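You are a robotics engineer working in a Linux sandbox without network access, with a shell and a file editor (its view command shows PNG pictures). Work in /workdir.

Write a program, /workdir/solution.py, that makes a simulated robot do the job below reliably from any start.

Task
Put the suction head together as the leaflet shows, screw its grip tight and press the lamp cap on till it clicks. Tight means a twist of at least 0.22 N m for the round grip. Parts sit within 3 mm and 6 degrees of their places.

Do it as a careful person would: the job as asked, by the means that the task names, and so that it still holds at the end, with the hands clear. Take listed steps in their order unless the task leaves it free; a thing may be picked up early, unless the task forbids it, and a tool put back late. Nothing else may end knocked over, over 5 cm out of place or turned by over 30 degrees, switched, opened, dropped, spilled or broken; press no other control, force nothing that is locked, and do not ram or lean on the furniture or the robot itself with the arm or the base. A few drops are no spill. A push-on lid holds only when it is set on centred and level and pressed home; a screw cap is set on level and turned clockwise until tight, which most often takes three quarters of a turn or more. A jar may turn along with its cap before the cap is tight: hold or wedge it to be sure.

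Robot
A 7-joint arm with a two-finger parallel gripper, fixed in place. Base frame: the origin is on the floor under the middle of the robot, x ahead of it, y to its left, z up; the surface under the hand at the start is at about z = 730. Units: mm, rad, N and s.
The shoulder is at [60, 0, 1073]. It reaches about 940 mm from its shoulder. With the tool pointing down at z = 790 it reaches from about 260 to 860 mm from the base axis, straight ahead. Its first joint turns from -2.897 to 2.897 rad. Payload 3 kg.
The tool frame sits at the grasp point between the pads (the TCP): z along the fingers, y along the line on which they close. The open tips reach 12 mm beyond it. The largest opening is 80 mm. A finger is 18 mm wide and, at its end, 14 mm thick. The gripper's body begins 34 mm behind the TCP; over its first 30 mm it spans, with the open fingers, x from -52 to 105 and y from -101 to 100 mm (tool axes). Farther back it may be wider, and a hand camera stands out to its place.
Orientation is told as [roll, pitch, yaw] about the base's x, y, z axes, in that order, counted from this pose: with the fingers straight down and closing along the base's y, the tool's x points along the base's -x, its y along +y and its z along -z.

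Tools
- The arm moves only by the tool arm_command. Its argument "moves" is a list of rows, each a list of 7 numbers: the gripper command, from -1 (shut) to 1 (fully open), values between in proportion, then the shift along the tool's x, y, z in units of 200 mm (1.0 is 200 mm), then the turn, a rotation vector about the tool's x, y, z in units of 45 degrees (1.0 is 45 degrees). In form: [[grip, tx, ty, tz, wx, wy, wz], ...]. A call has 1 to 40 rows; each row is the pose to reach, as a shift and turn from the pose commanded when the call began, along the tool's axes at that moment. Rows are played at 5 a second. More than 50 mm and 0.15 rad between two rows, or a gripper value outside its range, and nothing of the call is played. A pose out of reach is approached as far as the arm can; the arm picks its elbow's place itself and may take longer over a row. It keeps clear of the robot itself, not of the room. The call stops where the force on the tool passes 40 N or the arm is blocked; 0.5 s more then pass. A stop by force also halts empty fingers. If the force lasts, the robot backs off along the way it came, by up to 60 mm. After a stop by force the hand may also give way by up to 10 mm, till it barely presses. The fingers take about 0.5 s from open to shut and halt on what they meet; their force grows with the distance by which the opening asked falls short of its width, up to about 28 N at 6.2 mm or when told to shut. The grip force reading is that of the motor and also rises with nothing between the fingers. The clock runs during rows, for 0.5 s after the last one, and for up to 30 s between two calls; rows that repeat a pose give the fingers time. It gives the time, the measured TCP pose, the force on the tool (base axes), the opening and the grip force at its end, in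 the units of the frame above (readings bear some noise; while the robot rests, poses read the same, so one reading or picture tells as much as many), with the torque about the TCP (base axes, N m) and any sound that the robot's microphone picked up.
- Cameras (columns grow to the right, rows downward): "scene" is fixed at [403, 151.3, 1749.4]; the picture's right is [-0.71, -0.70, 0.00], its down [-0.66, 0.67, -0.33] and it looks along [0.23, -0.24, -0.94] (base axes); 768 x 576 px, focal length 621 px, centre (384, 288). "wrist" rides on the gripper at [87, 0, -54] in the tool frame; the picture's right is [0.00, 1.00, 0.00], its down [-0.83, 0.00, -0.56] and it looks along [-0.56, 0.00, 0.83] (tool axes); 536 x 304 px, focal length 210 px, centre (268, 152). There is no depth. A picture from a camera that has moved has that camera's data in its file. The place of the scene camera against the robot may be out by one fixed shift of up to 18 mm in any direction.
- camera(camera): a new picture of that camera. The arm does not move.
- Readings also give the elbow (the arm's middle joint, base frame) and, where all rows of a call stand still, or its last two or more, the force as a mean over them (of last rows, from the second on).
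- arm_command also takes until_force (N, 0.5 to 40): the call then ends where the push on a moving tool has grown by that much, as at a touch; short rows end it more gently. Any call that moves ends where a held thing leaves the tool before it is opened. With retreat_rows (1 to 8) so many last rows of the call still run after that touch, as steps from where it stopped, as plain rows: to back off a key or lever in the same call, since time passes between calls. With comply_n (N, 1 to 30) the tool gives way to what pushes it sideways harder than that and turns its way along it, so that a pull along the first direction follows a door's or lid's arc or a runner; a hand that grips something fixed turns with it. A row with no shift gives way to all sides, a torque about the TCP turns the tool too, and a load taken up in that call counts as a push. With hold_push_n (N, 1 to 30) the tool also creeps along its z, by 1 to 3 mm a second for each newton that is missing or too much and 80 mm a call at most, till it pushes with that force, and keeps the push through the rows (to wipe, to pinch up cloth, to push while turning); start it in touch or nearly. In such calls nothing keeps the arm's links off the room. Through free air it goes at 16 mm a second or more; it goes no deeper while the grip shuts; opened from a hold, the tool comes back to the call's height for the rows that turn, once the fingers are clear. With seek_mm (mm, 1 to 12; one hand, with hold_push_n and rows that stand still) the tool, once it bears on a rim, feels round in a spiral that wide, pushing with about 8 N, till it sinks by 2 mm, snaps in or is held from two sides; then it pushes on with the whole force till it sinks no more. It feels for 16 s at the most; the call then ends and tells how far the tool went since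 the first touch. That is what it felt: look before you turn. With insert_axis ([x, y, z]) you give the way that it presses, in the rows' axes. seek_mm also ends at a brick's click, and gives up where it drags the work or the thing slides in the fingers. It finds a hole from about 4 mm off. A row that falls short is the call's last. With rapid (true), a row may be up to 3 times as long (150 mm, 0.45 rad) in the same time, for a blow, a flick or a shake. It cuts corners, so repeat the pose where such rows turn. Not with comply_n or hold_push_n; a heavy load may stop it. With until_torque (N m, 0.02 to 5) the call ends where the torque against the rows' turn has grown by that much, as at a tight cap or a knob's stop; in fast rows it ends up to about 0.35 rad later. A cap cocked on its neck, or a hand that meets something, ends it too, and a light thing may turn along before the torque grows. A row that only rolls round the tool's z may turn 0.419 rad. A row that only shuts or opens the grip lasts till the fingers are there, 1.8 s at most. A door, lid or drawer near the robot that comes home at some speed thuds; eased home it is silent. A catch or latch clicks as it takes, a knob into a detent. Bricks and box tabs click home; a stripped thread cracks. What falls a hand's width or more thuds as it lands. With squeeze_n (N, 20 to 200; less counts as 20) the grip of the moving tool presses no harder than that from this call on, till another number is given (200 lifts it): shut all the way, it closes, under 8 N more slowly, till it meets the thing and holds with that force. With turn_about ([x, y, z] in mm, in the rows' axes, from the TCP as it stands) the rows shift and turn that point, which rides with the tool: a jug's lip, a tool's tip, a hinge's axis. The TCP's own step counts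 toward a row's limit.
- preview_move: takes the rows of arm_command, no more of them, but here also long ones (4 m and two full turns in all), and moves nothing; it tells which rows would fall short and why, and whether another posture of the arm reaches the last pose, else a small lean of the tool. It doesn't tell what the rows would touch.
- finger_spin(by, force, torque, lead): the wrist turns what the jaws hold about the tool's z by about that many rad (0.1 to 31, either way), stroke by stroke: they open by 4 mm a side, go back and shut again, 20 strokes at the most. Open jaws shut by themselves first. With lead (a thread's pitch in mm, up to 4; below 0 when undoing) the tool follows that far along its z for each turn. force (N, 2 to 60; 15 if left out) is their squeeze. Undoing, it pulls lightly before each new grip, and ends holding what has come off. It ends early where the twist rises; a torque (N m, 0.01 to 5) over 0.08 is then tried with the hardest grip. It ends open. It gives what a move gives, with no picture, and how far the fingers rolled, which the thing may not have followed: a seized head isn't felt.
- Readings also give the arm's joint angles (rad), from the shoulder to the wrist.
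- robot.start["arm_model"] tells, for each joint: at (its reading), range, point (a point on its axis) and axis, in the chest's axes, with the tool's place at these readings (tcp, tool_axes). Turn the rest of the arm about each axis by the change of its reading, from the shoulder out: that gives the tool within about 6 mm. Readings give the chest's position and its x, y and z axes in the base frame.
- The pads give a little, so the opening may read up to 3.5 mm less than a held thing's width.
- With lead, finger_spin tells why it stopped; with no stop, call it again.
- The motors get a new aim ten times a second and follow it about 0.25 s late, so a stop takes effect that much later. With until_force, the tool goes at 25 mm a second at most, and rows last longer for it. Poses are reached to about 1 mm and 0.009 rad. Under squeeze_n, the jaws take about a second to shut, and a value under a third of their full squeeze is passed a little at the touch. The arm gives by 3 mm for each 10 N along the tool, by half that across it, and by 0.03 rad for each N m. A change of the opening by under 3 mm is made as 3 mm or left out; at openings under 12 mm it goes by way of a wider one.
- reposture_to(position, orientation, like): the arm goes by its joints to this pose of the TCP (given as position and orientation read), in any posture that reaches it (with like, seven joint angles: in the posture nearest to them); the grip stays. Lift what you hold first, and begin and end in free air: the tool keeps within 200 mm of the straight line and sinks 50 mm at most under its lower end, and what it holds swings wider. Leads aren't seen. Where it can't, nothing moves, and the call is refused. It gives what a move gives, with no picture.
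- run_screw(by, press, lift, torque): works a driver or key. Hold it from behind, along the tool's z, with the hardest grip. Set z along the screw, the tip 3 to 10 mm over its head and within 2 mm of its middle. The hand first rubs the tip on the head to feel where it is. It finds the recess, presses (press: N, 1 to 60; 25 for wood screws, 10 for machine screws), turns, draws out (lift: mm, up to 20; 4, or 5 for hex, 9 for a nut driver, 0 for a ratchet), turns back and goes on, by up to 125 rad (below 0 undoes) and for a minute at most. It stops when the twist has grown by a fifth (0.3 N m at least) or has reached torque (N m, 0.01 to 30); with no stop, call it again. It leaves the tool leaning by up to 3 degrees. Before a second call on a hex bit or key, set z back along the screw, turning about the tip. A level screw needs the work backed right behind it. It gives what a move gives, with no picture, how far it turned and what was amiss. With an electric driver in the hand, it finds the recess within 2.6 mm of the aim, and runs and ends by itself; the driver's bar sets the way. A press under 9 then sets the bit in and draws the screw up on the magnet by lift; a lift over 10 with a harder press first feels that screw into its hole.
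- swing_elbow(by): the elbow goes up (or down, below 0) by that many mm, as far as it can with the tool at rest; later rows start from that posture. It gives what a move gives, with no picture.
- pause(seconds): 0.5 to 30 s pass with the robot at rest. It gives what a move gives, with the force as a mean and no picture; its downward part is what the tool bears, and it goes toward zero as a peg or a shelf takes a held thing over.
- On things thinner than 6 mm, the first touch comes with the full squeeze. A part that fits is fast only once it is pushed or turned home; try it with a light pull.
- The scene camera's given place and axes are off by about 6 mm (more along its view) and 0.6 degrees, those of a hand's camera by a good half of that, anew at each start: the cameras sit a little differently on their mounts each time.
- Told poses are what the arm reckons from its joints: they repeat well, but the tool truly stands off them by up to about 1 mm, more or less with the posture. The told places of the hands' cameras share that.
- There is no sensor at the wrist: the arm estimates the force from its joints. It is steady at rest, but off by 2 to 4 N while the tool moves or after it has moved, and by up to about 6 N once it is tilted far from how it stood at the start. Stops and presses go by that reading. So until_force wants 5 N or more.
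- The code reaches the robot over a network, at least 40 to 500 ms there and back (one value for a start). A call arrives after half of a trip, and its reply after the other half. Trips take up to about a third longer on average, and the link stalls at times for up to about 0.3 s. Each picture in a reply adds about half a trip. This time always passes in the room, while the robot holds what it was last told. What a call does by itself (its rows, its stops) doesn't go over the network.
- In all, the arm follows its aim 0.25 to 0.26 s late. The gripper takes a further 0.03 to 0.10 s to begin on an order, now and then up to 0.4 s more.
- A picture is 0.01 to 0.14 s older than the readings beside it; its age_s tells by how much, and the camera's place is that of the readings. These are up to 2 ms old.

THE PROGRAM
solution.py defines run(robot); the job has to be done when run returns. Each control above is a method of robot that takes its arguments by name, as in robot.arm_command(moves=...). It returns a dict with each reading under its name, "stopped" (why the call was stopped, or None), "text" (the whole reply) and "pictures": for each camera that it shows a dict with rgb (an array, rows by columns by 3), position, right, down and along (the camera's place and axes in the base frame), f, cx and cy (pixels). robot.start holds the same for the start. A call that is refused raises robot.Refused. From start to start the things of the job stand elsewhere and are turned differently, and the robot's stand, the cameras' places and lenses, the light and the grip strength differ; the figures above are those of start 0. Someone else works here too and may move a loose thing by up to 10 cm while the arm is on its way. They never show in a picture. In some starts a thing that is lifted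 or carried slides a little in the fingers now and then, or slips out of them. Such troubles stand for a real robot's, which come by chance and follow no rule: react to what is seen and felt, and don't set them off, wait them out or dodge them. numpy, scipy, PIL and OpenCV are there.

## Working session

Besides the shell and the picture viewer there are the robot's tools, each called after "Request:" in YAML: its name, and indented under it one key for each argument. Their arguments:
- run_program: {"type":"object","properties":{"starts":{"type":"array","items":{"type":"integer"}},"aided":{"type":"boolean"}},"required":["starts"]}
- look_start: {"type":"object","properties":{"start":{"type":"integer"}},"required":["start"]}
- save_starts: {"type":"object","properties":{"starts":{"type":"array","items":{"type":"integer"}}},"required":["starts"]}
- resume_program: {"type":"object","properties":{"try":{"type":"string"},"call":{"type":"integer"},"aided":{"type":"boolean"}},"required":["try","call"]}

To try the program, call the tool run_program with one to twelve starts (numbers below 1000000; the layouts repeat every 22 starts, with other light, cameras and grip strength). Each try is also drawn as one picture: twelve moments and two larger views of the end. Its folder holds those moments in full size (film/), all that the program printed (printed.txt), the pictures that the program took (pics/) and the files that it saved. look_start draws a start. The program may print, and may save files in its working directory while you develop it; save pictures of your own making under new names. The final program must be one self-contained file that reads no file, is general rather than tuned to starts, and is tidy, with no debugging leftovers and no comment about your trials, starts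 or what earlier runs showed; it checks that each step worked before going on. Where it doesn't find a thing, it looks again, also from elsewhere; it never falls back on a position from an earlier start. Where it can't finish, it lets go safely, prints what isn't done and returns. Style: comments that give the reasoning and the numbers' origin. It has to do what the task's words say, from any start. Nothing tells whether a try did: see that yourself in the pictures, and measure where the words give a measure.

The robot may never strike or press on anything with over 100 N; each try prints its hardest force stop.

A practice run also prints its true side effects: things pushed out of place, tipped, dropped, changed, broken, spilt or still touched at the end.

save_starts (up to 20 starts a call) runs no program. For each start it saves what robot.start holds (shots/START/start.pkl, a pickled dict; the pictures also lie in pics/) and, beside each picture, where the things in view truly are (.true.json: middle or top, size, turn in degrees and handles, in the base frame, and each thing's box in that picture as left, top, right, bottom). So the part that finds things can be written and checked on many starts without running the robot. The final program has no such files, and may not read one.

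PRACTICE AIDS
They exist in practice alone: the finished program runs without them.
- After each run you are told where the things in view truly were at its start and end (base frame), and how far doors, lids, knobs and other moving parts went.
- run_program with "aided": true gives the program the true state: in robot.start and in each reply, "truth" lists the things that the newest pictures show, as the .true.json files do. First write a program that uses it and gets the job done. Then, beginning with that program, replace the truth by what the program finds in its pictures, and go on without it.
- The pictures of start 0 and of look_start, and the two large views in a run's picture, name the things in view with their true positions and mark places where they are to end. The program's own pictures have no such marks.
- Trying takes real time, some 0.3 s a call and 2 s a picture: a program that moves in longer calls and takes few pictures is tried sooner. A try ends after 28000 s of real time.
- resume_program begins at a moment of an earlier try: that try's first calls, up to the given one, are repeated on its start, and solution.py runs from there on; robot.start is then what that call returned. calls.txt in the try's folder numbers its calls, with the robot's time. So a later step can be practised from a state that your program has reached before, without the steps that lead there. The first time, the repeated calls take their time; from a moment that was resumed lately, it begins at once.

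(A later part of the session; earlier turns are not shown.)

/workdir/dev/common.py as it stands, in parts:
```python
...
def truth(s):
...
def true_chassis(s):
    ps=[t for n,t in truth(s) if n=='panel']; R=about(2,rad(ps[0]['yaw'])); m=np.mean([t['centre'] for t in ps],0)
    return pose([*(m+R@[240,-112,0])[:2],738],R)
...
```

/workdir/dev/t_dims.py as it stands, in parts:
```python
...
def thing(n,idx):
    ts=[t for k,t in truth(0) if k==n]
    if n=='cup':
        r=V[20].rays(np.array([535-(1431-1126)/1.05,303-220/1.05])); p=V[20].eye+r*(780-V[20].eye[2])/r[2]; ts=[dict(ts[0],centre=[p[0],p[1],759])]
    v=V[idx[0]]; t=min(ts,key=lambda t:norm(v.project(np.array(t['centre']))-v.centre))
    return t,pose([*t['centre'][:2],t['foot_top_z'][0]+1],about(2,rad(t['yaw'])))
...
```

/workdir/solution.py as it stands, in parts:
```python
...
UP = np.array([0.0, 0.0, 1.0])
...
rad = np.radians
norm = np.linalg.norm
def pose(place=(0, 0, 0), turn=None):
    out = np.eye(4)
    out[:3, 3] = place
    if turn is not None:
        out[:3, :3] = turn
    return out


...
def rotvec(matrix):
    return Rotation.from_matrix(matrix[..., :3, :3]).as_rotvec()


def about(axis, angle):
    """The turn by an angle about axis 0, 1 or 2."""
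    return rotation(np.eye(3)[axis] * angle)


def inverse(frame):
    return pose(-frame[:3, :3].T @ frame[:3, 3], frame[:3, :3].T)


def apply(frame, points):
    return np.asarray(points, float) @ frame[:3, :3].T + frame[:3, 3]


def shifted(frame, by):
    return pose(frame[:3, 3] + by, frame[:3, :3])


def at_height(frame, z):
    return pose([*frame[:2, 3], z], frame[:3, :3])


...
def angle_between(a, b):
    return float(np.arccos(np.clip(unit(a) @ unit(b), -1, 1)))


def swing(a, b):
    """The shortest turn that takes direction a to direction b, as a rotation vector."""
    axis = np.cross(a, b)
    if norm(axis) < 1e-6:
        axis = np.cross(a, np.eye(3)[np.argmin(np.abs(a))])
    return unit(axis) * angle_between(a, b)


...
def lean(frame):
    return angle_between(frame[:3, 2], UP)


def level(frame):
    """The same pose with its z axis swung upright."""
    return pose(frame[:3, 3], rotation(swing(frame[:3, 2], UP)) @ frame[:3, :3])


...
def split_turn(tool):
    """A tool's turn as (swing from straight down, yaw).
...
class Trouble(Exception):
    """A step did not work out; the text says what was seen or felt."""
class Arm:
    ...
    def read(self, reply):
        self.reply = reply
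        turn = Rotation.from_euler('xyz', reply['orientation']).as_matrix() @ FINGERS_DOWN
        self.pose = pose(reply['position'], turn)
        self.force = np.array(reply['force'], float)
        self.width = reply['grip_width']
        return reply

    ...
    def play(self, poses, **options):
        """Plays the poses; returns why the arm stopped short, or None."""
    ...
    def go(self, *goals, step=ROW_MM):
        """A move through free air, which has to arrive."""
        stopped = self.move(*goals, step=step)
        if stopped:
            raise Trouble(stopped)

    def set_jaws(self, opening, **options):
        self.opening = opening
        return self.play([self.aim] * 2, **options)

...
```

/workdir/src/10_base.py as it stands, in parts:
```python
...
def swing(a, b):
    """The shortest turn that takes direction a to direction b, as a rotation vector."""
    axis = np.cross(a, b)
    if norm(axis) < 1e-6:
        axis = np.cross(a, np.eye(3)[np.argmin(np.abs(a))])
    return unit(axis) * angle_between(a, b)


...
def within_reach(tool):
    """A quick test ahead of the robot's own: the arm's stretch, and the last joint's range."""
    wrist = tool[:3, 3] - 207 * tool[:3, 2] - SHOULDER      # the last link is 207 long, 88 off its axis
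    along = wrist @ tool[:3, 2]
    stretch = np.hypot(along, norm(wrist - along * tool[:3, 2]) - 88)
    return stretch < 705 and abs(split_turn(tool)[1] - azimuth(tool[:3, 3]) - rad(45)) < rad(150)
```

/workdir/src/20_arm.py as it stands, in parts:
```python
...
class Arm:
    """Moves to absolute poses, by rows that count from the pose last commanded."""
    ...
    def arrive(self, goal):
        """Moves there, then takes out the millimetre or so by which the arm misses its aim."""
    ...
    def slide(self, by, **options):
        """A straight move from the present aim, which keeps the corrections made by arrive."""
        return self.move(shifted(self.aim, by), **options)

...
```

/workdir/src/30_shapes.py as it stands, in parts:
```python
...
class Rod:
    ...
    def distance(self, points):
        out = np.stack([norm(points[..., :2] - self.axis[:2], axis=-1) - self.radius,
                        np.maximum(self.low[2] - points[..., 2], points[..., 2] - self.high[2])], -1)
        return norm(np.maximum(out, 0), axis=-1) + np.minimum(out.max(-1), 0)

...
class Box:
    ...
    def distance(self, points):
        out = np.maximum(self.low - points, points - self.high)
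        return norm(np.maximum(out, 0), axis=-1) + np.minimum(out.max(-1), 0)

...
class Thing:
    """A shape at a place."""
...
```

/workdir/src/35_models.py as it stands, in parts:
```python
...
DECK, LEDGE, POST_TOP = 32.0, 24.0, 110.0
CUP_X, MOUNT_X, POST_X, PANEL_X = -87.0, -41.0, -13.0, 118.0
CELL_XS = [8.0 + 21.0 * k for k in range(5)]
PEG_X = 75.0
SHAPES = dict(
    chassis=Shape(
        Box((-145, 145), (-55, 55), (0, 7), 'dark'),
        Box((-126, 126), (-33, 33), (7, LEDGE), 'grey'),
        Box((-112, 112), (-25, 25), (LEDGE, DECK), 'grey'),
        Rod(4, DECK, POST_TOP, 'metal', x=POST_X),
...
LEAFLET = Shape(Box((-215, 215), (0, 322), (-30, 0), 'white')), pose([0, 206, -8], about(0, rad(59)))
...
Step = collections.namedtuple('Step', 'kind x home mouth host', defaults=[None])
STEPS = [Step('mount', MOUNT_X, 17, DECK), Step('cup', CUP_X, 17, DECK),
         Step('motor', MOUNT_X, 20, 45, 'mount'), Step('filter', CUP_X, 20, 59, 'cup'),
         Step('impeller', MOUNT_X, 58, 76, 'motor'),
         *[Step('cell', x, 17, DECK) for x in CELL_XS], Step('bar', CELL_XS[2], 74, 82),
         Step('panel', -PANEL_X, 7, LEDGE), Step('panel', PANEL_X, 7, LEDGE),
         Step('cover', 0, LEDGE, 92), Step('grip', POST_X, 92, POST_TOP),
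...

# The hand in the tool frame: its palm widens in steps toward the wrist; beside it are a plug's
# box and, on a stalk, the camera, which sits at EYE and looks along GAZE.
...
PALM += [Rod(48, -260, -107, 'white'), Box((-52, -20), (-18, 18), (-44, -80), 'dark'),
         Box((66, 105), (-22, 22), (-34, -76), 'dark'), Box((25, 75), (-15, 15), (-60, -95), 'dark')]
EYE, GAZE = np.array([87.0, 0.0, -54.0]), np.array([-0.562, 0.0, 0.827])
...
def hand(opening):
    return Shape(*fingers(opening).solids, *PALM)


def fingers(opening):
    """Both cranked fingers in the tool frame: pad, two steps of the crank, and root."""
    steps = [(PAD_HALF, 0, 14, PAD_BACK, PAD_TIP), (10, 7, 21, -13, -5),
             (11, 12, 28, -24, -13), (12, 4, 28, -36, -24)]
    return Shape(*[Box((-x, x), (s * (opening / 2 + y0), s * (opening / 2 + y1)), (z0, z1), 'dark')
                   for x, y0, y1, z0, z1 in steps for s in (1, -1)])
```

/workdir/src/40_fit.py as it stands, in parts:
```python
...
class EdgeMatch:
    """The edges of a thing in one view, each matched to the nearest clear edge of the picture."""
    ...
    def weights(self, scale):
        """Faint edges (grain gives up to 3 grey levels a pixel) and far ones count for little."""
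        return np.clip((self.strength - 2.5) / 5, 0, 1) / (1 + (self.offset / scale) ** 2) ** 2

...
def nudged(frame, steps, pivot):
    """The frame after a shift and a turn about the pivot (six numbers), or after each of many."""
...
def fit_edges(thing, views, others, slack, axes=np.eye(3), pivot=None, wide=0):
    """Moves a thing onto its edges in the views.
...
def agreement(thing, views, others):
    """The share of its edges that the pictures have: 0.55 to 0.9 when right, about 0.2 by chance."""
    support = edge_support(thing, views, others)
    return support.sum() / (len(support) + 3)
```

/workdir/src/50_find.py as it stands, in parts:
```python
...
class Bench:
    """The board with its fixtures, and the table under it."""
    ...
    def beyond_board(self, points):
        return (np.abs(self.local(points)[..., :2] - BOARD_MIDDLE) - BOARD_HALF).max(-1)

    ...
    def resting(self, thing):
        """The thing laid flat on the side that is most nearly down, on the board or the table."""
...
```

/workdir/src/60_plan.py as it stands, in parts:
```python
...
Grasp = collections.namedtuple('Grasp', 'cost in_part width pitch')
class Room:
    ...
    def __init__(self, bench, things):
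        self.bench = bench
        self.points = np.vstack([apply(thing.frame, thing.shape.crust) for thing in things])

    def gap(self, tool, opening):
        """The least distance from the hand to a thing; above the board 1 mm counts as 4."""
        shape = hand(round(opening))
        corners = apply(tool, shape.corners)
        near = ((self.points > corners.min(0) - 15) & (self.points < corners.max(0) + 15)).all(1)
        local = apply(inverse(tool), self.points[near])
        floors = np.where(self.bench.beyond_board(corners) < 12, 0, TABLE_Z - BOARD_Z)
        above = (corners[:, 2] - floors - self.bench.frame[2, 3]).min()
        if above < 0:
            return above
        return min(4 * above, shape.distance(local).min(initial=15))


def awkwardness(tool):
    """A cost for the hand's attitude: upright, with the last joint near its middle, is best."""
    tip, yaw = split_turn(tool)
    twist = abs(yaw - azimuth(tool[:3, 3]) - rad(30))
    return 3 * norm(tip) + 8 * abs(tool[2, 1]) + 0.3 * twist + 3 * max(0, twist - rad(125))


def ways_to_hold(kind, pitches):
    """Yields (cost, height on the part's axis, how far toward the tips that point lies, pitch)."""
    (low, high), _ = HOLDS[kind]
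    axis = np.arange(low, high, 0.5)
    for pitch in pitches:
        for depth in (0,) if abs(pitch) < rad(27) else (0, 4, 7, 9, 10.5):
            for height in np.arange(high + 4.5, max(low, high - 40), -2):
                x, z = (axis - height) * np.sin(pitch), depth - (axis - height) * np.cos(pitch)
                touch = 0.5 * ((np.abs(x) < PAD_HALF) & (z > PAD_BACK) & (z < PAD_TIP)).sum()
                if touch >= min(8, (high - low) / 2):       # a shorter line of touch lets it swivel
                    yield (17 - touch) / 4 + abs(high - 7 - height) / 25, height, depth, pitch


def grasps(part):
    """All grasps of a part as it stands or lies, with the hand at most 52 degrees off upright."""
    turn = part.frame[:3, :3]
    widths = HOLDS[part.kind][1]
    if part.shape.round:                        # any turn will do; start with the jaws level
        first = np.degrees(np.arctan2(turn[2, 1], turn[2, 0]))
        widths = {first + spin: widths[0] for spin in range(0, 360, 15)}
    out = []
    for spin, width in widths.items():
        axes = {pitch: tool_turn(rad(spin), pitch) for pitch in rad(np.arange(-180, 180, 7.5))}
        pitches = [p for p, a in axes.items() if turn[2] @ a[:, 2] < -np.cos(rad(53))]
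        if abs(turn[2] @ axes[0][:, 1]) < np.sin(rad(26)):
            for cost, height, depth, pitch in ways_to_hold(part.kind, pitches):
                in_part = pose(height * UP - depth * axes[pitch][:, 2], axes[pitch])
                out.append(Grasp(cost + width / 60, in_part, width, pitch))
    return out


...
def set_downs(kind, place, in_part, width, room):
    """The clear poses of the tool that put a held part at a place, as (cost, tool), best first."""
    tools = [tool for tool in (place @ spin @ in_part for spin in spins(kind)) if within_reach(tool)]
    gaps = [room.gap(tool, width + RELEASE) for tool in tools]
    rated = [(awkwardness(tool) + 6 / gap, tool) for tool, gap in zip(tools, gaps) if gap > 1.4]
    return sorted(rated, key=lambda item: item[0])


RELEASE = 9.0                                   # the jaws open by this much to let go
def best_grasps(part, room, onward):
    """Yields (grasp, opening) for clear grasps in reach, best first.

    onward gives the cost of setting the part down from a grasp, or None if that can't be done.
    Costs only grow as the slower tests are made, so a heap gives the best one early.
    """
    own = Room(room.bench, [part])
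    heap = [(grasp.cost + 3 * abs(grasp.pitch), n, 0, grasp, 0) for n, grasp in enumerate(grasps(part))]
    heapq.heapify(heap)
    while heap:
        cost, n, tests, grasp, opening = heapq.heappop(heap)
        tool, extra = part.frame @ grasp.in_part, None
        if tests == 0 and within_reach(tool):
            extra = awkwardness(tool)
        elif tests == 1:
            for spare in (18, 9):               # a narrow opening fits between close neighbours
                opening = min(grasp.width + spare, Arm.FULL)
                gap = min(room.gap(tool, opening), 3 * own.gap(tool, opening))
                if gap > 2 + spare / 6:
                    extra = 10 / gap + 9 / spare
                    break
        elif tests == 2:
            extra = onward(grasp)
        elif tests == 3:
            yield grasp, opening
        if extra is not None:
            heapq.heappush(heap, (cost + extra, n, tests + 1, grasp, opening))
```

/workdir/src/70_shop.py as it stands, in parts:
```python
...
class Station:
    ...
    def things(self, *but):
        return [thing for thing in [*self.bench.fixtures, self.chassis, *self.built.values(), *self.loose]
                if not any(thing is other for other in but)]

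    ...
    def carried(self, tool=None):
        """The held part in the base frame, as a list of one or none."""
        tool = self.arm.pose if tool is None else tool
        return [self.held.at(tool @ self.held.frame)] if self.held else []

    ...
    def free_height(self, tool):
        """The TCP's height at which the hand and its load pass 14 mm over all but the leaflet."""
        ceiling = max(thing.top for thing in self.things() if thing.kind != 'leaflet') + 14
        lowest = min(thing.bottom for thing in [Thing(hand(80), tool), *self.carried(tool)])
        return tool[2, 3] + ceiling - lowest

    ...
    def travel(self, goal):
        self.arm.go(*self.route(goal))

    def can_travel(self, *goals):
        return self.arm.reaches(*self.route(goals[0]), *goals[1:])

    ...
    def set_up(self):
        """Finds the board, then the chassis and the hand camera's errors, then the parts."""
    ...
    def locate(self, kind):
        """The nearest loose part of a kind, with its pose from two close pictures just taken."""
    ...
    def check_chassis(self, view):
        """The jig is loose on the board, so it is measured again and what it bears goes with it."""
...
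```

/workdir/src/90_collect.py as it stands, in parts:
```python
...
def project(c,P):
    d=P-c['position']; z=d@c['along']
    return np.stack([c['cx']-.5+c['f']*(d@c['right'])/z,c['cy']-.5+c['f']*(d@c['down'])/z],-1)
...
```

```bash
cd /workdir; python3 - <<'E'
s=open('src/35_models.py').read()
s=s.replace("""Box((66, 105), (-22, 22), (-34, -76), 'dark'), Box((25, 75), (-15, 15), (-60, -95), 'dark')]""","""Box((66, 105), (-22, 22), (-34, -76), 'dark'), Box((52, 75), (-15, 15), (-56, -85), 'dark'),
         Box((25, 52), (-15, 15), (-72, -98), 'dark')]""")
a=s.index("STEPS = ["); b=s.index("# The hand in")
s=s[:a]+'''STEPS = [Step('mount', MOUNT_X, 14, DECK), Step('cup', CUP_X, 14, DECK),
         Step('motor', MOUNT_X, 17, 42, 'mount'), Step('filter', CUP_X, 17, 56, 'cup'),
         Step('impeller', MOUNT_X, 55, 73, 'motor'),
         *[Step('cell', x, 14, DECK) for x in CELL_XS], Step('bar', CELL_XS[2], 70, 79),
         Step('panel', -PANEL_X, 7, LEDGE), Step('panel', PANEL_X, 7, LEDGE),
         Step('cover', 0, LEDGE, 92), Step('grip', POST_X, 92, POST_TOP),
         Step('cap', PEG_X, 92, 99, 'cover')]

'''+s[b:]
open('src/35_models.py','w').write(s)
s=open('src/60_plan.py').read()
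s=s.replace("if touch >= min(8, (high - low) / 2): ","if touch >= min(7, (high - low) / 2): ")
open('src/60_plan.py','w').write(s)
E
cat > src/80_job.py <<'E'


# ----------------------------------------------------------------------------------------------
# The job
# ----------------------------------------------------------------------------------------------

class Assembler(Station):

    # Taking a part

    def take(self, part, grasp, opening):
        """Grips the part and lifts it. False if it has been moved since it was last seen."""
        tool, others = part.frame @ grasp.in_part, self.things(part)
        self.arm.opening = opening
        self.travel(self.above(part, tool))
        view = self.view()
        flat = angle_between(part.frame[:3, 2], self.bench.resting(part).frame[:3, 2]) < rad(4)
        seen = fit_edges(part, [view], others, (1, 1, 0.3, *[0 if flat else 1] * 2, 0.7), wide=4)
        dbg('  before grip', seen.middle - part.middle, agreement(seen, [view], others))
        dbg_views('above', [view], [seen], others)
        if agreement(seen, [view], others) < 0.35 or norm(seen.middle - part.middle) > 3:
            return False
        part.frame = seen.frame
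        tool = part.frame @ grasp.in_part
        self.arm.arrive(at_height(tool, self.arm.aim[2, 3]))
        if self.arm.slide(tool[:3, 3] - self.arm.pose[:3, 3], until_force=8):
            raise Trouble(f'the hand touched something on its way down to the {part.kind}')
        self.arm.arrive(tool)
        self.arm.set_jaws(0)
        dbg('  width', self.arm.width, grasp.width, self.arm.reply['grasp_force'], self.arm.force)
        if not -4.5 < self.arm.width - grasp.width < 2:
            raise Trouble(f'the jaws closed to {self.arm.width:.0f} mm on the {part.kind}')
        self.loose = [other for other in self.loose if other is not part]
        self.held = part.at(inverse(self.arm.pose) @ part.frame)
        self.square_up()
        self.measure_held(self.view())
        self.arm.go(at_height(self.arm.aim, self.free_height(self.arm.aim)), step=25)
        self.measure_held(self.view())
        return True

    @staticmethod
    def above(part, tool):
        """The pose straight over a grasp at which the finger tips are 10 mm above the part."""
        return shifted(tool, (part.top + 10 - Thing(fingers(40), tool).bottom) * UP)

    def square_up(self):
        """Flat pads centre a part between them and turn its faces or its axis square to them."""
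        turn = self.held.frame[:3, :3]
        closing = turn[1] * ([1, 1, 0] if self.held.shape.round else np.abs(turn[1]) > 0.7)
        frame = nudged(self.held.frame, np.r_[0, 0, 0, swing(turn @ closing, [0, 1, 0])], np.zeros(3))
        self.held.frame = shifted(frame, [0, -frame[1, 3], 0])

    def measure_held(self, view):
        """Finds the part in the jaws, where it may have slid or swivelled about the pads."""
        tool, part = self.arm.pose, self.carried()[0]
        fit = functools.partial(fit_edges, views=[view], others=[], axes=tool[:3, :3], pivot=tool[:3, 3])
        seen = fit(part, slack=(0.5, 0.3, 0.3, 0.2, 0.7, 0.2))
        slid = fit(fit(part, slack=(4, 0, 5, 0, 7, 0), wide=16), slack=(1, 0.3, 1, 0.2, 2, 0.2))
        dbg('  held', inverse(self.held.frame) @ inverse(tool) @ seen.frame, agreement(seen, [view], []), 'slid', inverse(self.held.frame) @ inverse(tool) @ slid.frame, agreement(slid, [view], []), self.arm.width)
        if agreement(slid, [view], []) > agreement(seen, [view], []) + 0.06:
            seen = slid
        dbg_views('held', [view], [seen], [])
        if agreement(seen, [view], []) < 0.3:
            raise Trouble(f'the {part.kind} does not sit in the jaws as it should')
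        self.held.frame = inverse(tool) @ seen.frame

    def let_go(self):
        """Opens, rises clear, and returns the part as it was left."""
        part, self.held = self.carried()[0], None
        self.arm.set_jaws(self.arm.width + RELEASE + 1)
        rise = max(part.top + 12 - Thing(fingers(40), self.arm.pose).bottom, 0)
        self.arm.slide(rise * UP, step=15)
        return part

    # Fitting a part

    def seat(self, step):
        """Where the step's part belongs: in the chassis, or on the axis of the part that takes it."""
        place = self.chassis.frame @ pose([step.x, 0, step.home])
        for other, host in self.built.items():
            if other.kind == step.host:
                spot = apply(host.frame, [step.x - other.x, 0, step.mouth - other.home])
                place[:2, 3] = spot[:2]
        return place

    def seatings(self, step, in_part, width, room):
        """Clear ways to seat a part, as (cost, tool, short): let go that far short, it slides home."""
        for short in (0, 2, 4) if step.kind == 'mount' else (0,):
            ways = set_downs(step.kind, shifted(self.seat(step), short * UP), in_part, width, room)
            if ways:
                return [(cost + short, tool, short) for cost, tool in ways]
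        return []

    def fetch(self, step):
        """Takes up a part for the step in a grasp from which it can be fitted."""
        for _ in range(6):
            part = self.locate(step.kind)
            room, known = self.room(part), {}

            def onward(grasp):
                key = (round(grasp.pitch, 2), grasp.width, *np.round(inverse(grasp.in_part)[:3, 3], 1))
                if key not in known:
                    known[key] = abs(grasp.pitch) < rad(27) and self.seatings(step, grasp.in_part, grasp.width, room)
                return known[key][0][0] if known[key] else None

            for grasp, opening in itertools.islice(best_grasps(part, room, onward), 12):
                tool = part.frame @ grasp.in_part
                if self.can_travel(self.above(part, tool), tool):
                    break
            else:
                raise Trouble(f'the {step.kind} cannot be reached')
            dbg(' grasp', part, 'pitch', np.degrees(grasp.pitch), 'at', grasp.in_part[:3, 3], 'opening', opening, 'yaw', np.degrees(split_turn(tool)[1]))
            if self.take(part, grasp, opening):
                return
        raise Trouble(f'the {step.kind} keeps being moved')

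    def line_up(self, step):
        """Brings the held part upright to just over its seat, by pictures that show them both."""
        ways = self.seatings(step, inverse(self.held.frame), self.arm.width, self.room())
        rise = (step.mouth - step.home + 5) * UP
        for _, tool, short in ways[:6]:
            if self.can_travel(shifted(tool, rise), tool):
                break
        else:
            raise Trouble(f'the {step.kind} cannot be seated as it is held')
        dbg(' seating yaw', np.degrees(split_turn(tool)[1]), 'short', short, 'gap', self.room().gap(tool, self.arm.width + RELEASE))
        spin = pose(turn=(inverse(self.seat(step)) @ tool @ self.held.frame)[:3, :3])
        self.travel(shifted(tool, rise + 10 * UP))
        for _ in range(4):
            view = self.view()
            self.measure_held(view)
            self.check_chassis(view)
            dbg_views('hover', [view], [self.chassis, *self.built.values(), *self.carried()], self.things() + self.carried())
            goal = shifted(self.seat(step) @ spin, rise) @ inverse(self.held.frame)
            miss = norm((self.carried(goal)[0].frame - self.carried()[0].frame)[:3, 3])
            self.arm.arrive(goal)
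            if miss < 1.5:
                break
        return short

    def height_left(self, step):
        return self.carried()[0].frame[2, 3] - self.seat(step)[2, 3]

    def lower(self, step, short):
        """Lowers the part to its seat, and feels for the way in if it lands on the rim."""
        stop = self.arm.slide((short - self.height_left(step) - 3 * (not short)) * UP, until_force=7)
        dbg('  lowered', stop, 'left', self.height_left(step), 'off', (inverse(self.seat(step)) @ self.carried()[0].frame)[:2, 3], self.arm.force, self.arm.reply.get('sound'))
        if self.height_left(step) > short + 4:
            down = self.arm.aim[:3, :3].T @ -UP
            self.arm.play([self.arm.aim] * 3, hold_push_n=9, seek_mm=3, insert_axis=[float(v) for v in down])
            self.arm.aim = self.arm.pose.copy()
            dbg('  seek', self.arm.reply['text'][:400], 'left', self.height_left(step), 'off', (inverse(self.seat(step)) @ self.carried()[0].frame)[:2, 3])

    def check_seated(self, step, part):
        others = self.things()
        view = self.view()
        part = part.at(shifted(part.frame, (self.seat(step)[2, 3] - part.frame[2, 3]) * UP))
        self.built[step] = part
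        self.check_chassis(view)
        seen = fit_edges(part, [view], others, (0.7, 0.7, 3, 1, 1, 0.5), wide=8)
        dbg('  seated', inverse(self.seat(step)) @ seen.frame, agreement(seen, [view], others))
        dbg_views('seated', [view], [seen], others)
        self.built[step] = seen

    def fit_part(self, step):
        self.fetch(step)
        short = self.line_up(step)
        self.lower(step, short)
        if step.kind == 'grip':
            for _ in range(3):
                reply = self.arm.read(self.arm.robot.finger_spin(by=25, force=20, torque=0.35, lead=1.25))
                self.arm.aim = self.arm.pose.copy()
                dbg('  spin', reply['text'], 'left', self.height_left(step))
                if reply['stopped']:
                    break
        if step.kind == 'cap':
            stop = self.arm.slide(-12 * UP, until_force=26)
            dbg('  press', self.arm.reply['text'], 'left', self.height_left(step))
        self.check_seated(step, self.let_go())


def run(robot):
    job = Assembler(robot)
    dbg_start(job)
    job.set_up()
    for step in STEPS:
        dbg('STEP', step.kind, step.x)
        job.fit_part(step)
    job.arm.go(at_height(job.arm.aim, 950))
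E
cat > src/95_dev.py <<'E'


import time, traceback, os
_D = dict(job=None, t0=time.time(), n=0, tiles=[])
def _fmt(a):
    if isinstance(a, Thing):
        return f'{a.kind}@{np.round(a.middle, 1).tolist()}/{np.degrees(lean(a.frame)):.0f}'
    if isinstance(a, np.ndarray) and a.shape == (4, 4):
        return f'{np.round(a[:3, 3], 2).tolist()}r{np.round(np.degrees(rotvec(level(a) if 0 else a)), 1).tolist()}'
    if isinstance(a, (np.ndarray, list, tuple)):
        try: return str(np.round(np.array(a, float), 2).tolist()).replace(' ', '')
        except Exception: return str(a)
    if isinstance(a, (float, np.floating)): return f'{a:.2f}'
    return str(a)
def dbg(*a):
    j = _D['job']
    with open('log.txt' if j else '/tmp/log.txt', 'a') as f:
        f.write(f"{j.arm.reply['t'] if j else 0:.0f} " + ' '.join(_fmt(x).replace(', ', ',') for x in a) + '\n')
def dbg_start(job):
    _D['job'] = job
def dbg_views(tag, views, things, others):
    for v in views:
        if not things or not _D['job']: continue
        im = cv2.resize(np.clip(v.image * 1.4, 0, 255).astype(np.uint8)[..., ::-1], None, fx=2, fy=2, interpolation=cv2.INTER_CUBIC)
        for t in things:
            m = EdgeMatch(v, t, [o for o in others if o is not t and norm(o.middle - t.middle) > 3], 1.5)
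            for u, w in zip(v.project(m.points), m.weights(1.2)):
                cv2.circle(im, (int((u[0] + .5) * 2), int((u[1] + .5) * 2)), 1, (0, 255, 255) if w > .3 else (0, 0, 255), -1)
        im = np.ascontiguousarray(im[::-1, ::-1]); _D['n'] += 1
        name = f"o{_D['n']:03d}_{tag}_{things[-1].kind}"
        cv2.putText(im, f"{name} t={_D['job'].arm.reply['t']:.0f}", (300, 590), 0, .8, (255, 255, 0), 2)
        cv2.imwrite(name + '.jpg', im, [1, 88])
_run = run
def run(robot):
    try:
        _run(robot)
    except Exception:
        dbg('CRASH', traceback.format_exc()); print(traceback.format_exc()[-300:])
    dbg('END real', time.time() - _D['t0'])
E
mv src/90_collect.py dev/collect_old.py
cat > dev/load.py <<'E'
import glob as _g
for f in sorted(_g.glob('/workdir/src/[0-9]*.py'))+['/workdir/dev/common.py']: exec(compile(open(f).read(),f,'exec'))
E
cat > dev/build.sh <<'E'
cd /workdir; cat src/[0-9]*.py > solution.py; python3 -c "import ast;ast.parse(open('solution.py').read())"; python3 -m pyflakes solution.py 2>/dev/null | head
E
sh dev/build.sh
cat > dev/t_plan.py <<'E'
exec(open('dev/load.py').read())
import sys
class Dummy: start=dict(orientation=[0,0,0],position=[400,0,1000],force=[0,0,0],grip_width=80,t=0)
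for s in [int(a) for a in sys.argv[1:]]:
    J=Assembler(Dummy()); CH=true_chassis(s); J.bench=Bench(CH); J.chassis=Thing(SHAPES['chassis'],CH,'chassis')
    sl=CH@pose([70,0,0]); J.bench.fixtures+=[Thing(LEAFLET[0],sl@LEAFLET[1],'leaflet')]
    J.loose=[Thing(SHAPES[n],pose([*t['centre'][:2],t['foot_top_z'][0]],about(2,rad(t['yaw']))),n) for n,t in truth(s) if not t['tilt']]
    for step in STEPS:
        ps=[p for p in J.loose if p.kind==step.kind]
        if ps:
            part=ps[0]; room=J.room(part); known={}; t0=time.time()
            def onward(grasp):
                key = (round(grasp.pitch, 2), grasp.width, *np.round(inverse(grasp.in_part)[:3, 3], 1))
                if key not in known: known[key] = abs(grasp.pitch) < rad(27) and J.seatings(step, grasp.in_part, grasp.width, room)
                return known[key][0][0] if known[key] else None
            g=next(best_grasps(part,room,onward),None)
            if g:
                g,o=g; w=J.seatings(step,g.in_part,g.width,room)[0]
                print(s,step.kind,'pitch',round(np.degrees(g.pitch),1),'h',g.in_part[2,3].round(1),'w',g.width,'open',o,'yaw',round(np.degrees(split_turn(part.frame@g.in_part)[1])),'seat yaw',round(np.degrees(split_turn(w[1])[1])),'short',w[2],'gap',round(room.gap(w[1],g.width+RELEASE),1),'t',round(time.time()-t0,1))
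            else: print(s,step.kind,'NONE',round(time.time()-t0,1))
            J.loose.remove(part)
        J.built[step]=Thing(SHAPES[step.kind],J.seat(step),step.kind)
E
python3 dev/t_plan.py 0
```

```text
0 mount pitch 7.5 h 32.5 w 38 open 56 yaw 51 seat yaw 90 short 0 gap 1.5 t 47.8
0 cup pitch 0.0 h 36.5 w 42 open 60 yaw 42 seat yaw 60 short 0 gap 6.5 t 6.4
0 motor pitch 7.5 h 42.5 w 30 open 48 yaw 188 seat yaw 75 short 0 gap 4.8 t 20.5
0 filter pitch 0.0 h 55.5 w 35 open 53 yaw 86 seat yaw 30 short 0 gap 4.6 t 2.8
0 impeller pitch 0.0 h 15.5 w 40 open 58 yaw 54 seat yaw 90 short 0 gap 4.8 t 3.2
0 cell pitch -15.0 h 56.0 w 18 open 36 yaw 15 seat yaw 90 short 0 gap 7.6 t 51.6
0 cell pitch 0.0 h 56.0 w 18 open 36 yaw 6 seat yaw -90 short 0 gap 9.5 t 6.4
0 cell pitch 0.0 h 58.0 w 18 open 36 yaw 3 seat yaw 90 short 0 gap 9.1 t 5.8
0 cell pitch 0.0 h 56.0 w 18 open 36 yaw -6 seat yaw 90 short 0 gap 9.5 t 5.0
0 cell pitch 0.0 h 56.0 w 18 open 36 yaw -8 seat yaw 90 short 0 gap 9.5 t 4.1
0 bar pitch 0.0 h 15.5 w 27 open 45 yaw -4 seat yaw 90 short 0 gap 9.0 t 0.2
0 panel pitch 0.0 h 72.5 w 58 open 76 yaw 90 seat yaw -90 short 0 gap 15.0 t 1.0
0 panel pitch 0.0 h 72.5 w 58 open 76 yaw 90 seat yaw 90 short 0 gap 15.0 t 0.7
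0 cover pitch 0.0 h 62.5 w 58 open 76 yaw 90 seat yaw 90 short 0 gap 10.5 t 0.4
0 grip pitch 0.0 h 44.5 w 36 open 54 yaw -2 seat yaw 30 short 0 gap 15.0 t 2.7
0 cap pitch 0.0 h 17.5 w 16 open 34 yaw 15 seat yaw 30 short 0 gap 5.5 t 8.9
```

```bash
cd /workdir; python3 - <<'E'
s=open('src/60_plan.py').read()
s=s.replace("yield (17 - touch) / 4 + abs(high - 7 - height) / 25, height, depth, pitch","yield 40 / touch + abs(high - 7 - height) / 25, height, depth, pitch")
a=s.index("    def gap("); b=s.index("def awkwardness")
s=s[:a]+'''    def gap(self, tool, opening):
        """The least distance from the hand to a thing, up to 15; above the board 1 mm counts as 5."""
        shape = hand(round(opening))
        corners = apply(tool, shape.corners)
        corner = corners[corners[:, 2] < BOARD_Z + 5]
        floors = np.where(self.bench.beyond_board(corner) < 12, 0, TABLE_Z - BOARD_Z)
        gap = min(15, 5 * (corner[:, 2] - floors - self.bench.frame[2, 3]).min(initial=3))
        # The points are sorted by height, and those well under the hand need no test.
        local = apply(inverse(tool), self.points[np.searchsorted(self.heights, corners[:, 2].min() - 15):])
        x, y, z = local.T.copy()
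        for solids in shape.solids[:8], shape.solids[8:12], shape.solids[12:]:
            low, high = np.min([s.low for s in solids], 0) - gap, np.max([s.high for s in solids], 0) + gap
            near = local[(x > low[0]) & (x < high[0]) & (y > low[1]) & (y < high[1]) & (z > low[2]) & (z < high[2])]
            if len(near) and gap > 0:
                gap = min(gap, *(solid.distance(near).min() for solid in solids))
        return gap


'''+s[b:]
s=s.replace('''        self.points = np.vstack([apply(thing.frame, thing.shape.crust) for thing in things])
''','''        points = np.vstack([apply(thing.frame, thing.shape.crust) for thing in things])
        self.points = points[np.argsort(points[:, 2])]
        self.heights = self.points[:, 2].copy()
''')
open('src/60_plan.py','w').write(s)
E
python3 -m cProfile -s tottime dev/t_plan.py 0 | cut -c1-150 | head -36
```

```text
0 mount pitch 7.5 h 32.5 w 38 open 56 yaw 51 seat yaw 90 short 0 gap 1.5 t 19.9
0 cup pitch 0.0 h 36.5 w 42 open 60 yaw 42 seat yaw 60 short 0 gap 6.5 t 4.2
0 motor pitch 7.5 h 40.5 w 30 open 48 yaw 188 seat yaw 60 short 0 gap 3.0 t 10.5
0 filter pitch 0.0 h 55.5 w 35 open 53 yaw 86 seat yaw 30 short 0 gap 4.6 t 1.9
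0 impeller pitch 0.0 h 15.5 w 40 open 58 yaw 54 seat yaw 90 short 0 gap 4.8 t 3.4
0 cell pitch -15.0 h 56.0 w 18 open 36 yaw 15 seat yaw 90 short 0 gap 7.6 t 16.8
0 cell pitch 0.0 h 56.0 w 18 open 36 yaw 6 seat yaw -90 short 0 gap 9.5 t 3.7
0 cell pitch 0.0 h 58.0 w 18 open 36 yaw 3 seat yaw 90 short 0 gap 9.1 t 3.8
0 cell pitch 0.0 h 56.0 w 18 open 36 yaw -6 seat yaw 90 short 0 gap 9.5 t 3.2
0 cell pitch 0.0 h 56.0 w 18 open 36 yaw -8 seat yaw 90 short 0 gap 9.5 t 3.0
0 bar pitch 0.0 h 13.5 w 27 open 45 yaw -4 seat yaw 90 short 0 gap 9.0 t 0.2
0 panel pitch 0.0 h 72.5 w 58 open 76 yaw 90 seat yaw -90 short 0 gap 15 t 0.7
0 panel pitch 0.0 h 72.5 w 58 open 76 yaw 90 seat yaw 90 short 0 gap 15 t 0.7
0 cover pitch 0.0 h 62.5 w 58 open 76 yaw 90 seat yaw 90 short 0 gap 10.5 t 0.3
0 grip pitch 0.0 h 44.5 w 36 open 54 yaw -2 seat yaw 30 short 0 gap 15 t 2.2
0 cap pitch 0.0 h 17.5 w 16 open 34 yaw 15 seat yaw 30 short 0 gap 5.5 t 6.7
         62616527 function calls (62601418 primitive calls) in 81.432 seconds

   Ordered by: internal time

   ncalls  tottime  percall  cumtime  percall filename:lineno(function)
  4612217   11.387    0.000   11.387    0.000 {method 'reduce' of 'numpy.ufunc' objects}
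   154650   11.077    0.000   48.697    0.000 60_plan.py:20(gap)
   464335    8.988    0.000    9.074    0.000 10_base.py:48(apply)
   745739    6.002    0.000   15.873    0.000 30_shapes.py:113(distance)
  1917066    5.179    0.000    9.967    0.000 _linalg.py:2623(norm)
   239338    2.893    0.000    9.554    0.000 numeric.py:1556(cross)
   231086    2.831    0.000    3.364    0.000 60_plan.py:45(ways_to_hold)
  1436028    2.384    0.000    3.745    0.000 numeric.py:1420(normalize_axis_tuple)
   718014    1.606    0.000    6.048    0.000 numeric.py:1482(moveaxis)
   679821    1.574    0.000    4.698    0.000 10_base.py:60(unit)
   226607    1.541    0.000   21.243    0.000 10_base.py:102(split_turn)
   146370    1.455    0.000   14.406    0.000 10_base.py:114(within_reach)
   928150    1.279    0.000    4.215    0.000 fromnumeric.py:69(_wrapreduction)
   267903    1.268    0.000    1.268    0.000 10_base.py:31(rotation)
   155657    1.110    0.000    1.110    0.000 {method 'copy' of 'numpy.ndarray' objects}
```

```bash
cd /workdir; python3 - <<'E'
s=open('src/60_plan.py').read()
a=s.index("def ways_to_hold"); b=s.index("def grasps")
s=s[:a]+'''@functools.lru_cache(maxsize=None)
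def ways_to_hold(kind, pitch):
    """A list of (cost, height on the part's axis, how far toward the tips that point lies)."""
    (low, high), _ = HOLDS[kind]
    axis, out = np.arange(low, high, 0.5), []
    for depth in (0,) if abs(pitch) < rad(27) else (0, 4, 7, 9, 10.5):
        for height in np.arange(high + 4.5, max(low, high - 22), -2):
            x, z = (axis - height) * np.sin(pitch), depth - (axis - height) * np.cos(pitch)
            touch = 0.5 * ((np.abs(x) < PAD_HALF) & (z > PAD_BACK) & (z < PAD_TIP)).sum()
            if touch >= min(7, (high - low) / 2):           # a shorter line of touch lets it swivel
                out.append((50 / touch + abs(high - 7 - height) / 15, height, depth))
    return out


'''+s[b:]
s=s.replace('''            for cost, height, depth, pitch in ways_to_hold(part.kind, pitches):
                in_part = pose(height * UP - depth * axes[pitch][:, 2], axes[pitch])
                out.append(Grasp(cost + width / 60, in_part, width, pitch))
''','''            for pitch in pitches:
                for cost, height, depth in ways_to_hold(part.kind, pitch):
                    in_part = pose(height * UP - depth * axes[pitch][:, 2], axes[pitch])
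                    out.append(Grasp(cost + width / 30, in_part, width, pitch))
''')
s=s.replace("awkwardness(tool) + 6 / gap, tool)","awkwardness(tool) + 4 / gap, tool)")
a=s.index("        if tests == 0 and"); b=s.index("        elif tests == 3:")
s=s[:a]+'''        if tests == 0:
            extra = awkwardness(tool) if within_reach(tool) else None
        elif tests == 1:
            extra = onward(grasp)
        elif tests == 2:
            for spare in (18, 9):               # a narrow opening fits between close neighbours
                opening = min(grasp.width + spare, Arm.FULL)
                gap = min(room.gap(tool, opening), 3 * own.gap(tool, opening))
                if gap > 2 + spare / 6:
                    extra = 8 / gap - 8 / 15 + (18 - spare) / 18
                    break
'''+s[b:].replace("elif tests == 3:","else:")
open('src/60_plan.py','w').write(s)
s=open('src/10_base.py').read()
s=s.replace('''    axis = np.cross(a, b)
    if norm(axis) < 1e-6:
        axis = np.cross(a, np.eye(3)[np.argmin(np.abs(a))])
''','''    axis = np.array([a[1] * b[2] - a[2] * b[1], a[2] * b[0] - a[0] * b[2], a[0] * b[1] - a[1] * b[0]])
    if norm(axis) < 1e-6 and np.dot(a, b) < 0:
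        axis = np.cross(a, np.eye(3)[np.argmin(np.abs(a))])
''')
open('src/10_base.py','w').write(s)
E
python3 dev/t_plan.py 0; sh dev/build.sh
```

```text
0 mount pitch 7.5 h 32.5 w 38 open 56 yaw 51 seat yaw 90 short 0 gap 1.5 t 5.6
0 cup pitch 0.0 h 36.5 w 42 open 60 yaw 42 seat yaw 60 short 0 gap 6.5 t 0.4
0 motor pitch 7.5 h 40.5 w 30 open 48 yaw 188 seat yaw 60 short 0 gap 3.0 t 2.0
0 filter pitch 0.0 h 55.5 w 35 open 53 yaw 86 seat yaw 30 short 0 gap 4.6 t 0.3
0 impeller pitch 0.0 h 13.5 w 40 open 58 yaw 54 seat yaw 90 short 0 gap 3.4 t 1.2
0 cell pitch -7.5 h 56.0 w 18 open 36 yaw 15 seat yaw 90 short 0 gap 2.7 t 1.7
0 cell pitch 0.0 h 56.0 w 18 open 36 yaw 6 seat yaw -90 short 0 gap 9.5 t 0.4
0 cell pitch 0.0 h 56.0 w 18 open 36 yaw 3 seat yaw 90 short 0 gap 8.3 t 0.3
0 cell pitch 0.0 h 56.0 w 18 open 36 yaw -6 seat yaw 90 short 0 gap 9.5 t 0.4
0 cell pitch 0.0 h 56.0 w 18 open 36 yaw -8 seat yaw 90 short 0 gap 9.5 t 0.3
0 bar pitch 0.0 h 13.5 w 27 open 45 yaw -4 seat yaw 90 short 0 gap 9.0 t 0.1
0 panel pitch 0.0 h 72.5 w 58 open 76 yaw 90 seat yaw -90 short 0 gap 15 t 0.2
0 panel pitch 0.0 h 72.5 w 58 open 76 yaw 90 seat yaw 90 short 0 gap 15 t 0.1
0 cover pitch 0.0 h 62.5 w 58 open 76 yaw 90 seat yaw 90 short 0 gap 10.5 t 0.0
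0 grip pitch 0.0 h 44.5 w 36 open 54 yaw -2 seat yaw 30 short 0 gap 15 t 0.2
0 cap pitch 0.0 h 17.5 w 16 open 34 yaw 15 seat yaw 30 short 0 gap 5.5 t 1.7
```

```bash
cd /workdir; ls; ls src dev runs; wc -l src/*.py solution.py
```

```text
dev
pics
runs
shots
solution.py
src
start0
tab.py
dev:
build.sh
cal.pkl
col.pkl
collect_old.py
common.py
fitjig.py
hand.py
lib0.py
load.py
mont.py
par.sh
t_cal.py
t_cal2.py
t_col.py
t_depth.py
t_dims.py
t_dims2.py
t_find.py
t_fix.py
t_leaf.py
t_map.py
t_plan.py
tri.py

runs:
002_start1
004_start0
005_start0
006_start1
006_start15
006_start17
006_start18
006_start21
006_start3
006_start33
006_start35
006_start42
006_start6
006_start8

src:
10_base.py
20_arm.py
25_colours.py
30_shapes.py
35_models.py
40_fit.py
50_find.py
60_plan.py
70_shop.py
80_job.py
95_dev.py
   119 src/10_base.py
   101 src/20_arm.py
    44 src/25_colours.py
   200 src/30_shapes.py
   100 src/35_models.py
   151 src/40_fit.py
   261 src/50_find.py
   121 src/60_plan.py
   193 src/70_shop.py
   189 src/80_job.py
    39 src/95_dev.py
  1518 solution.py
  3036 total
```

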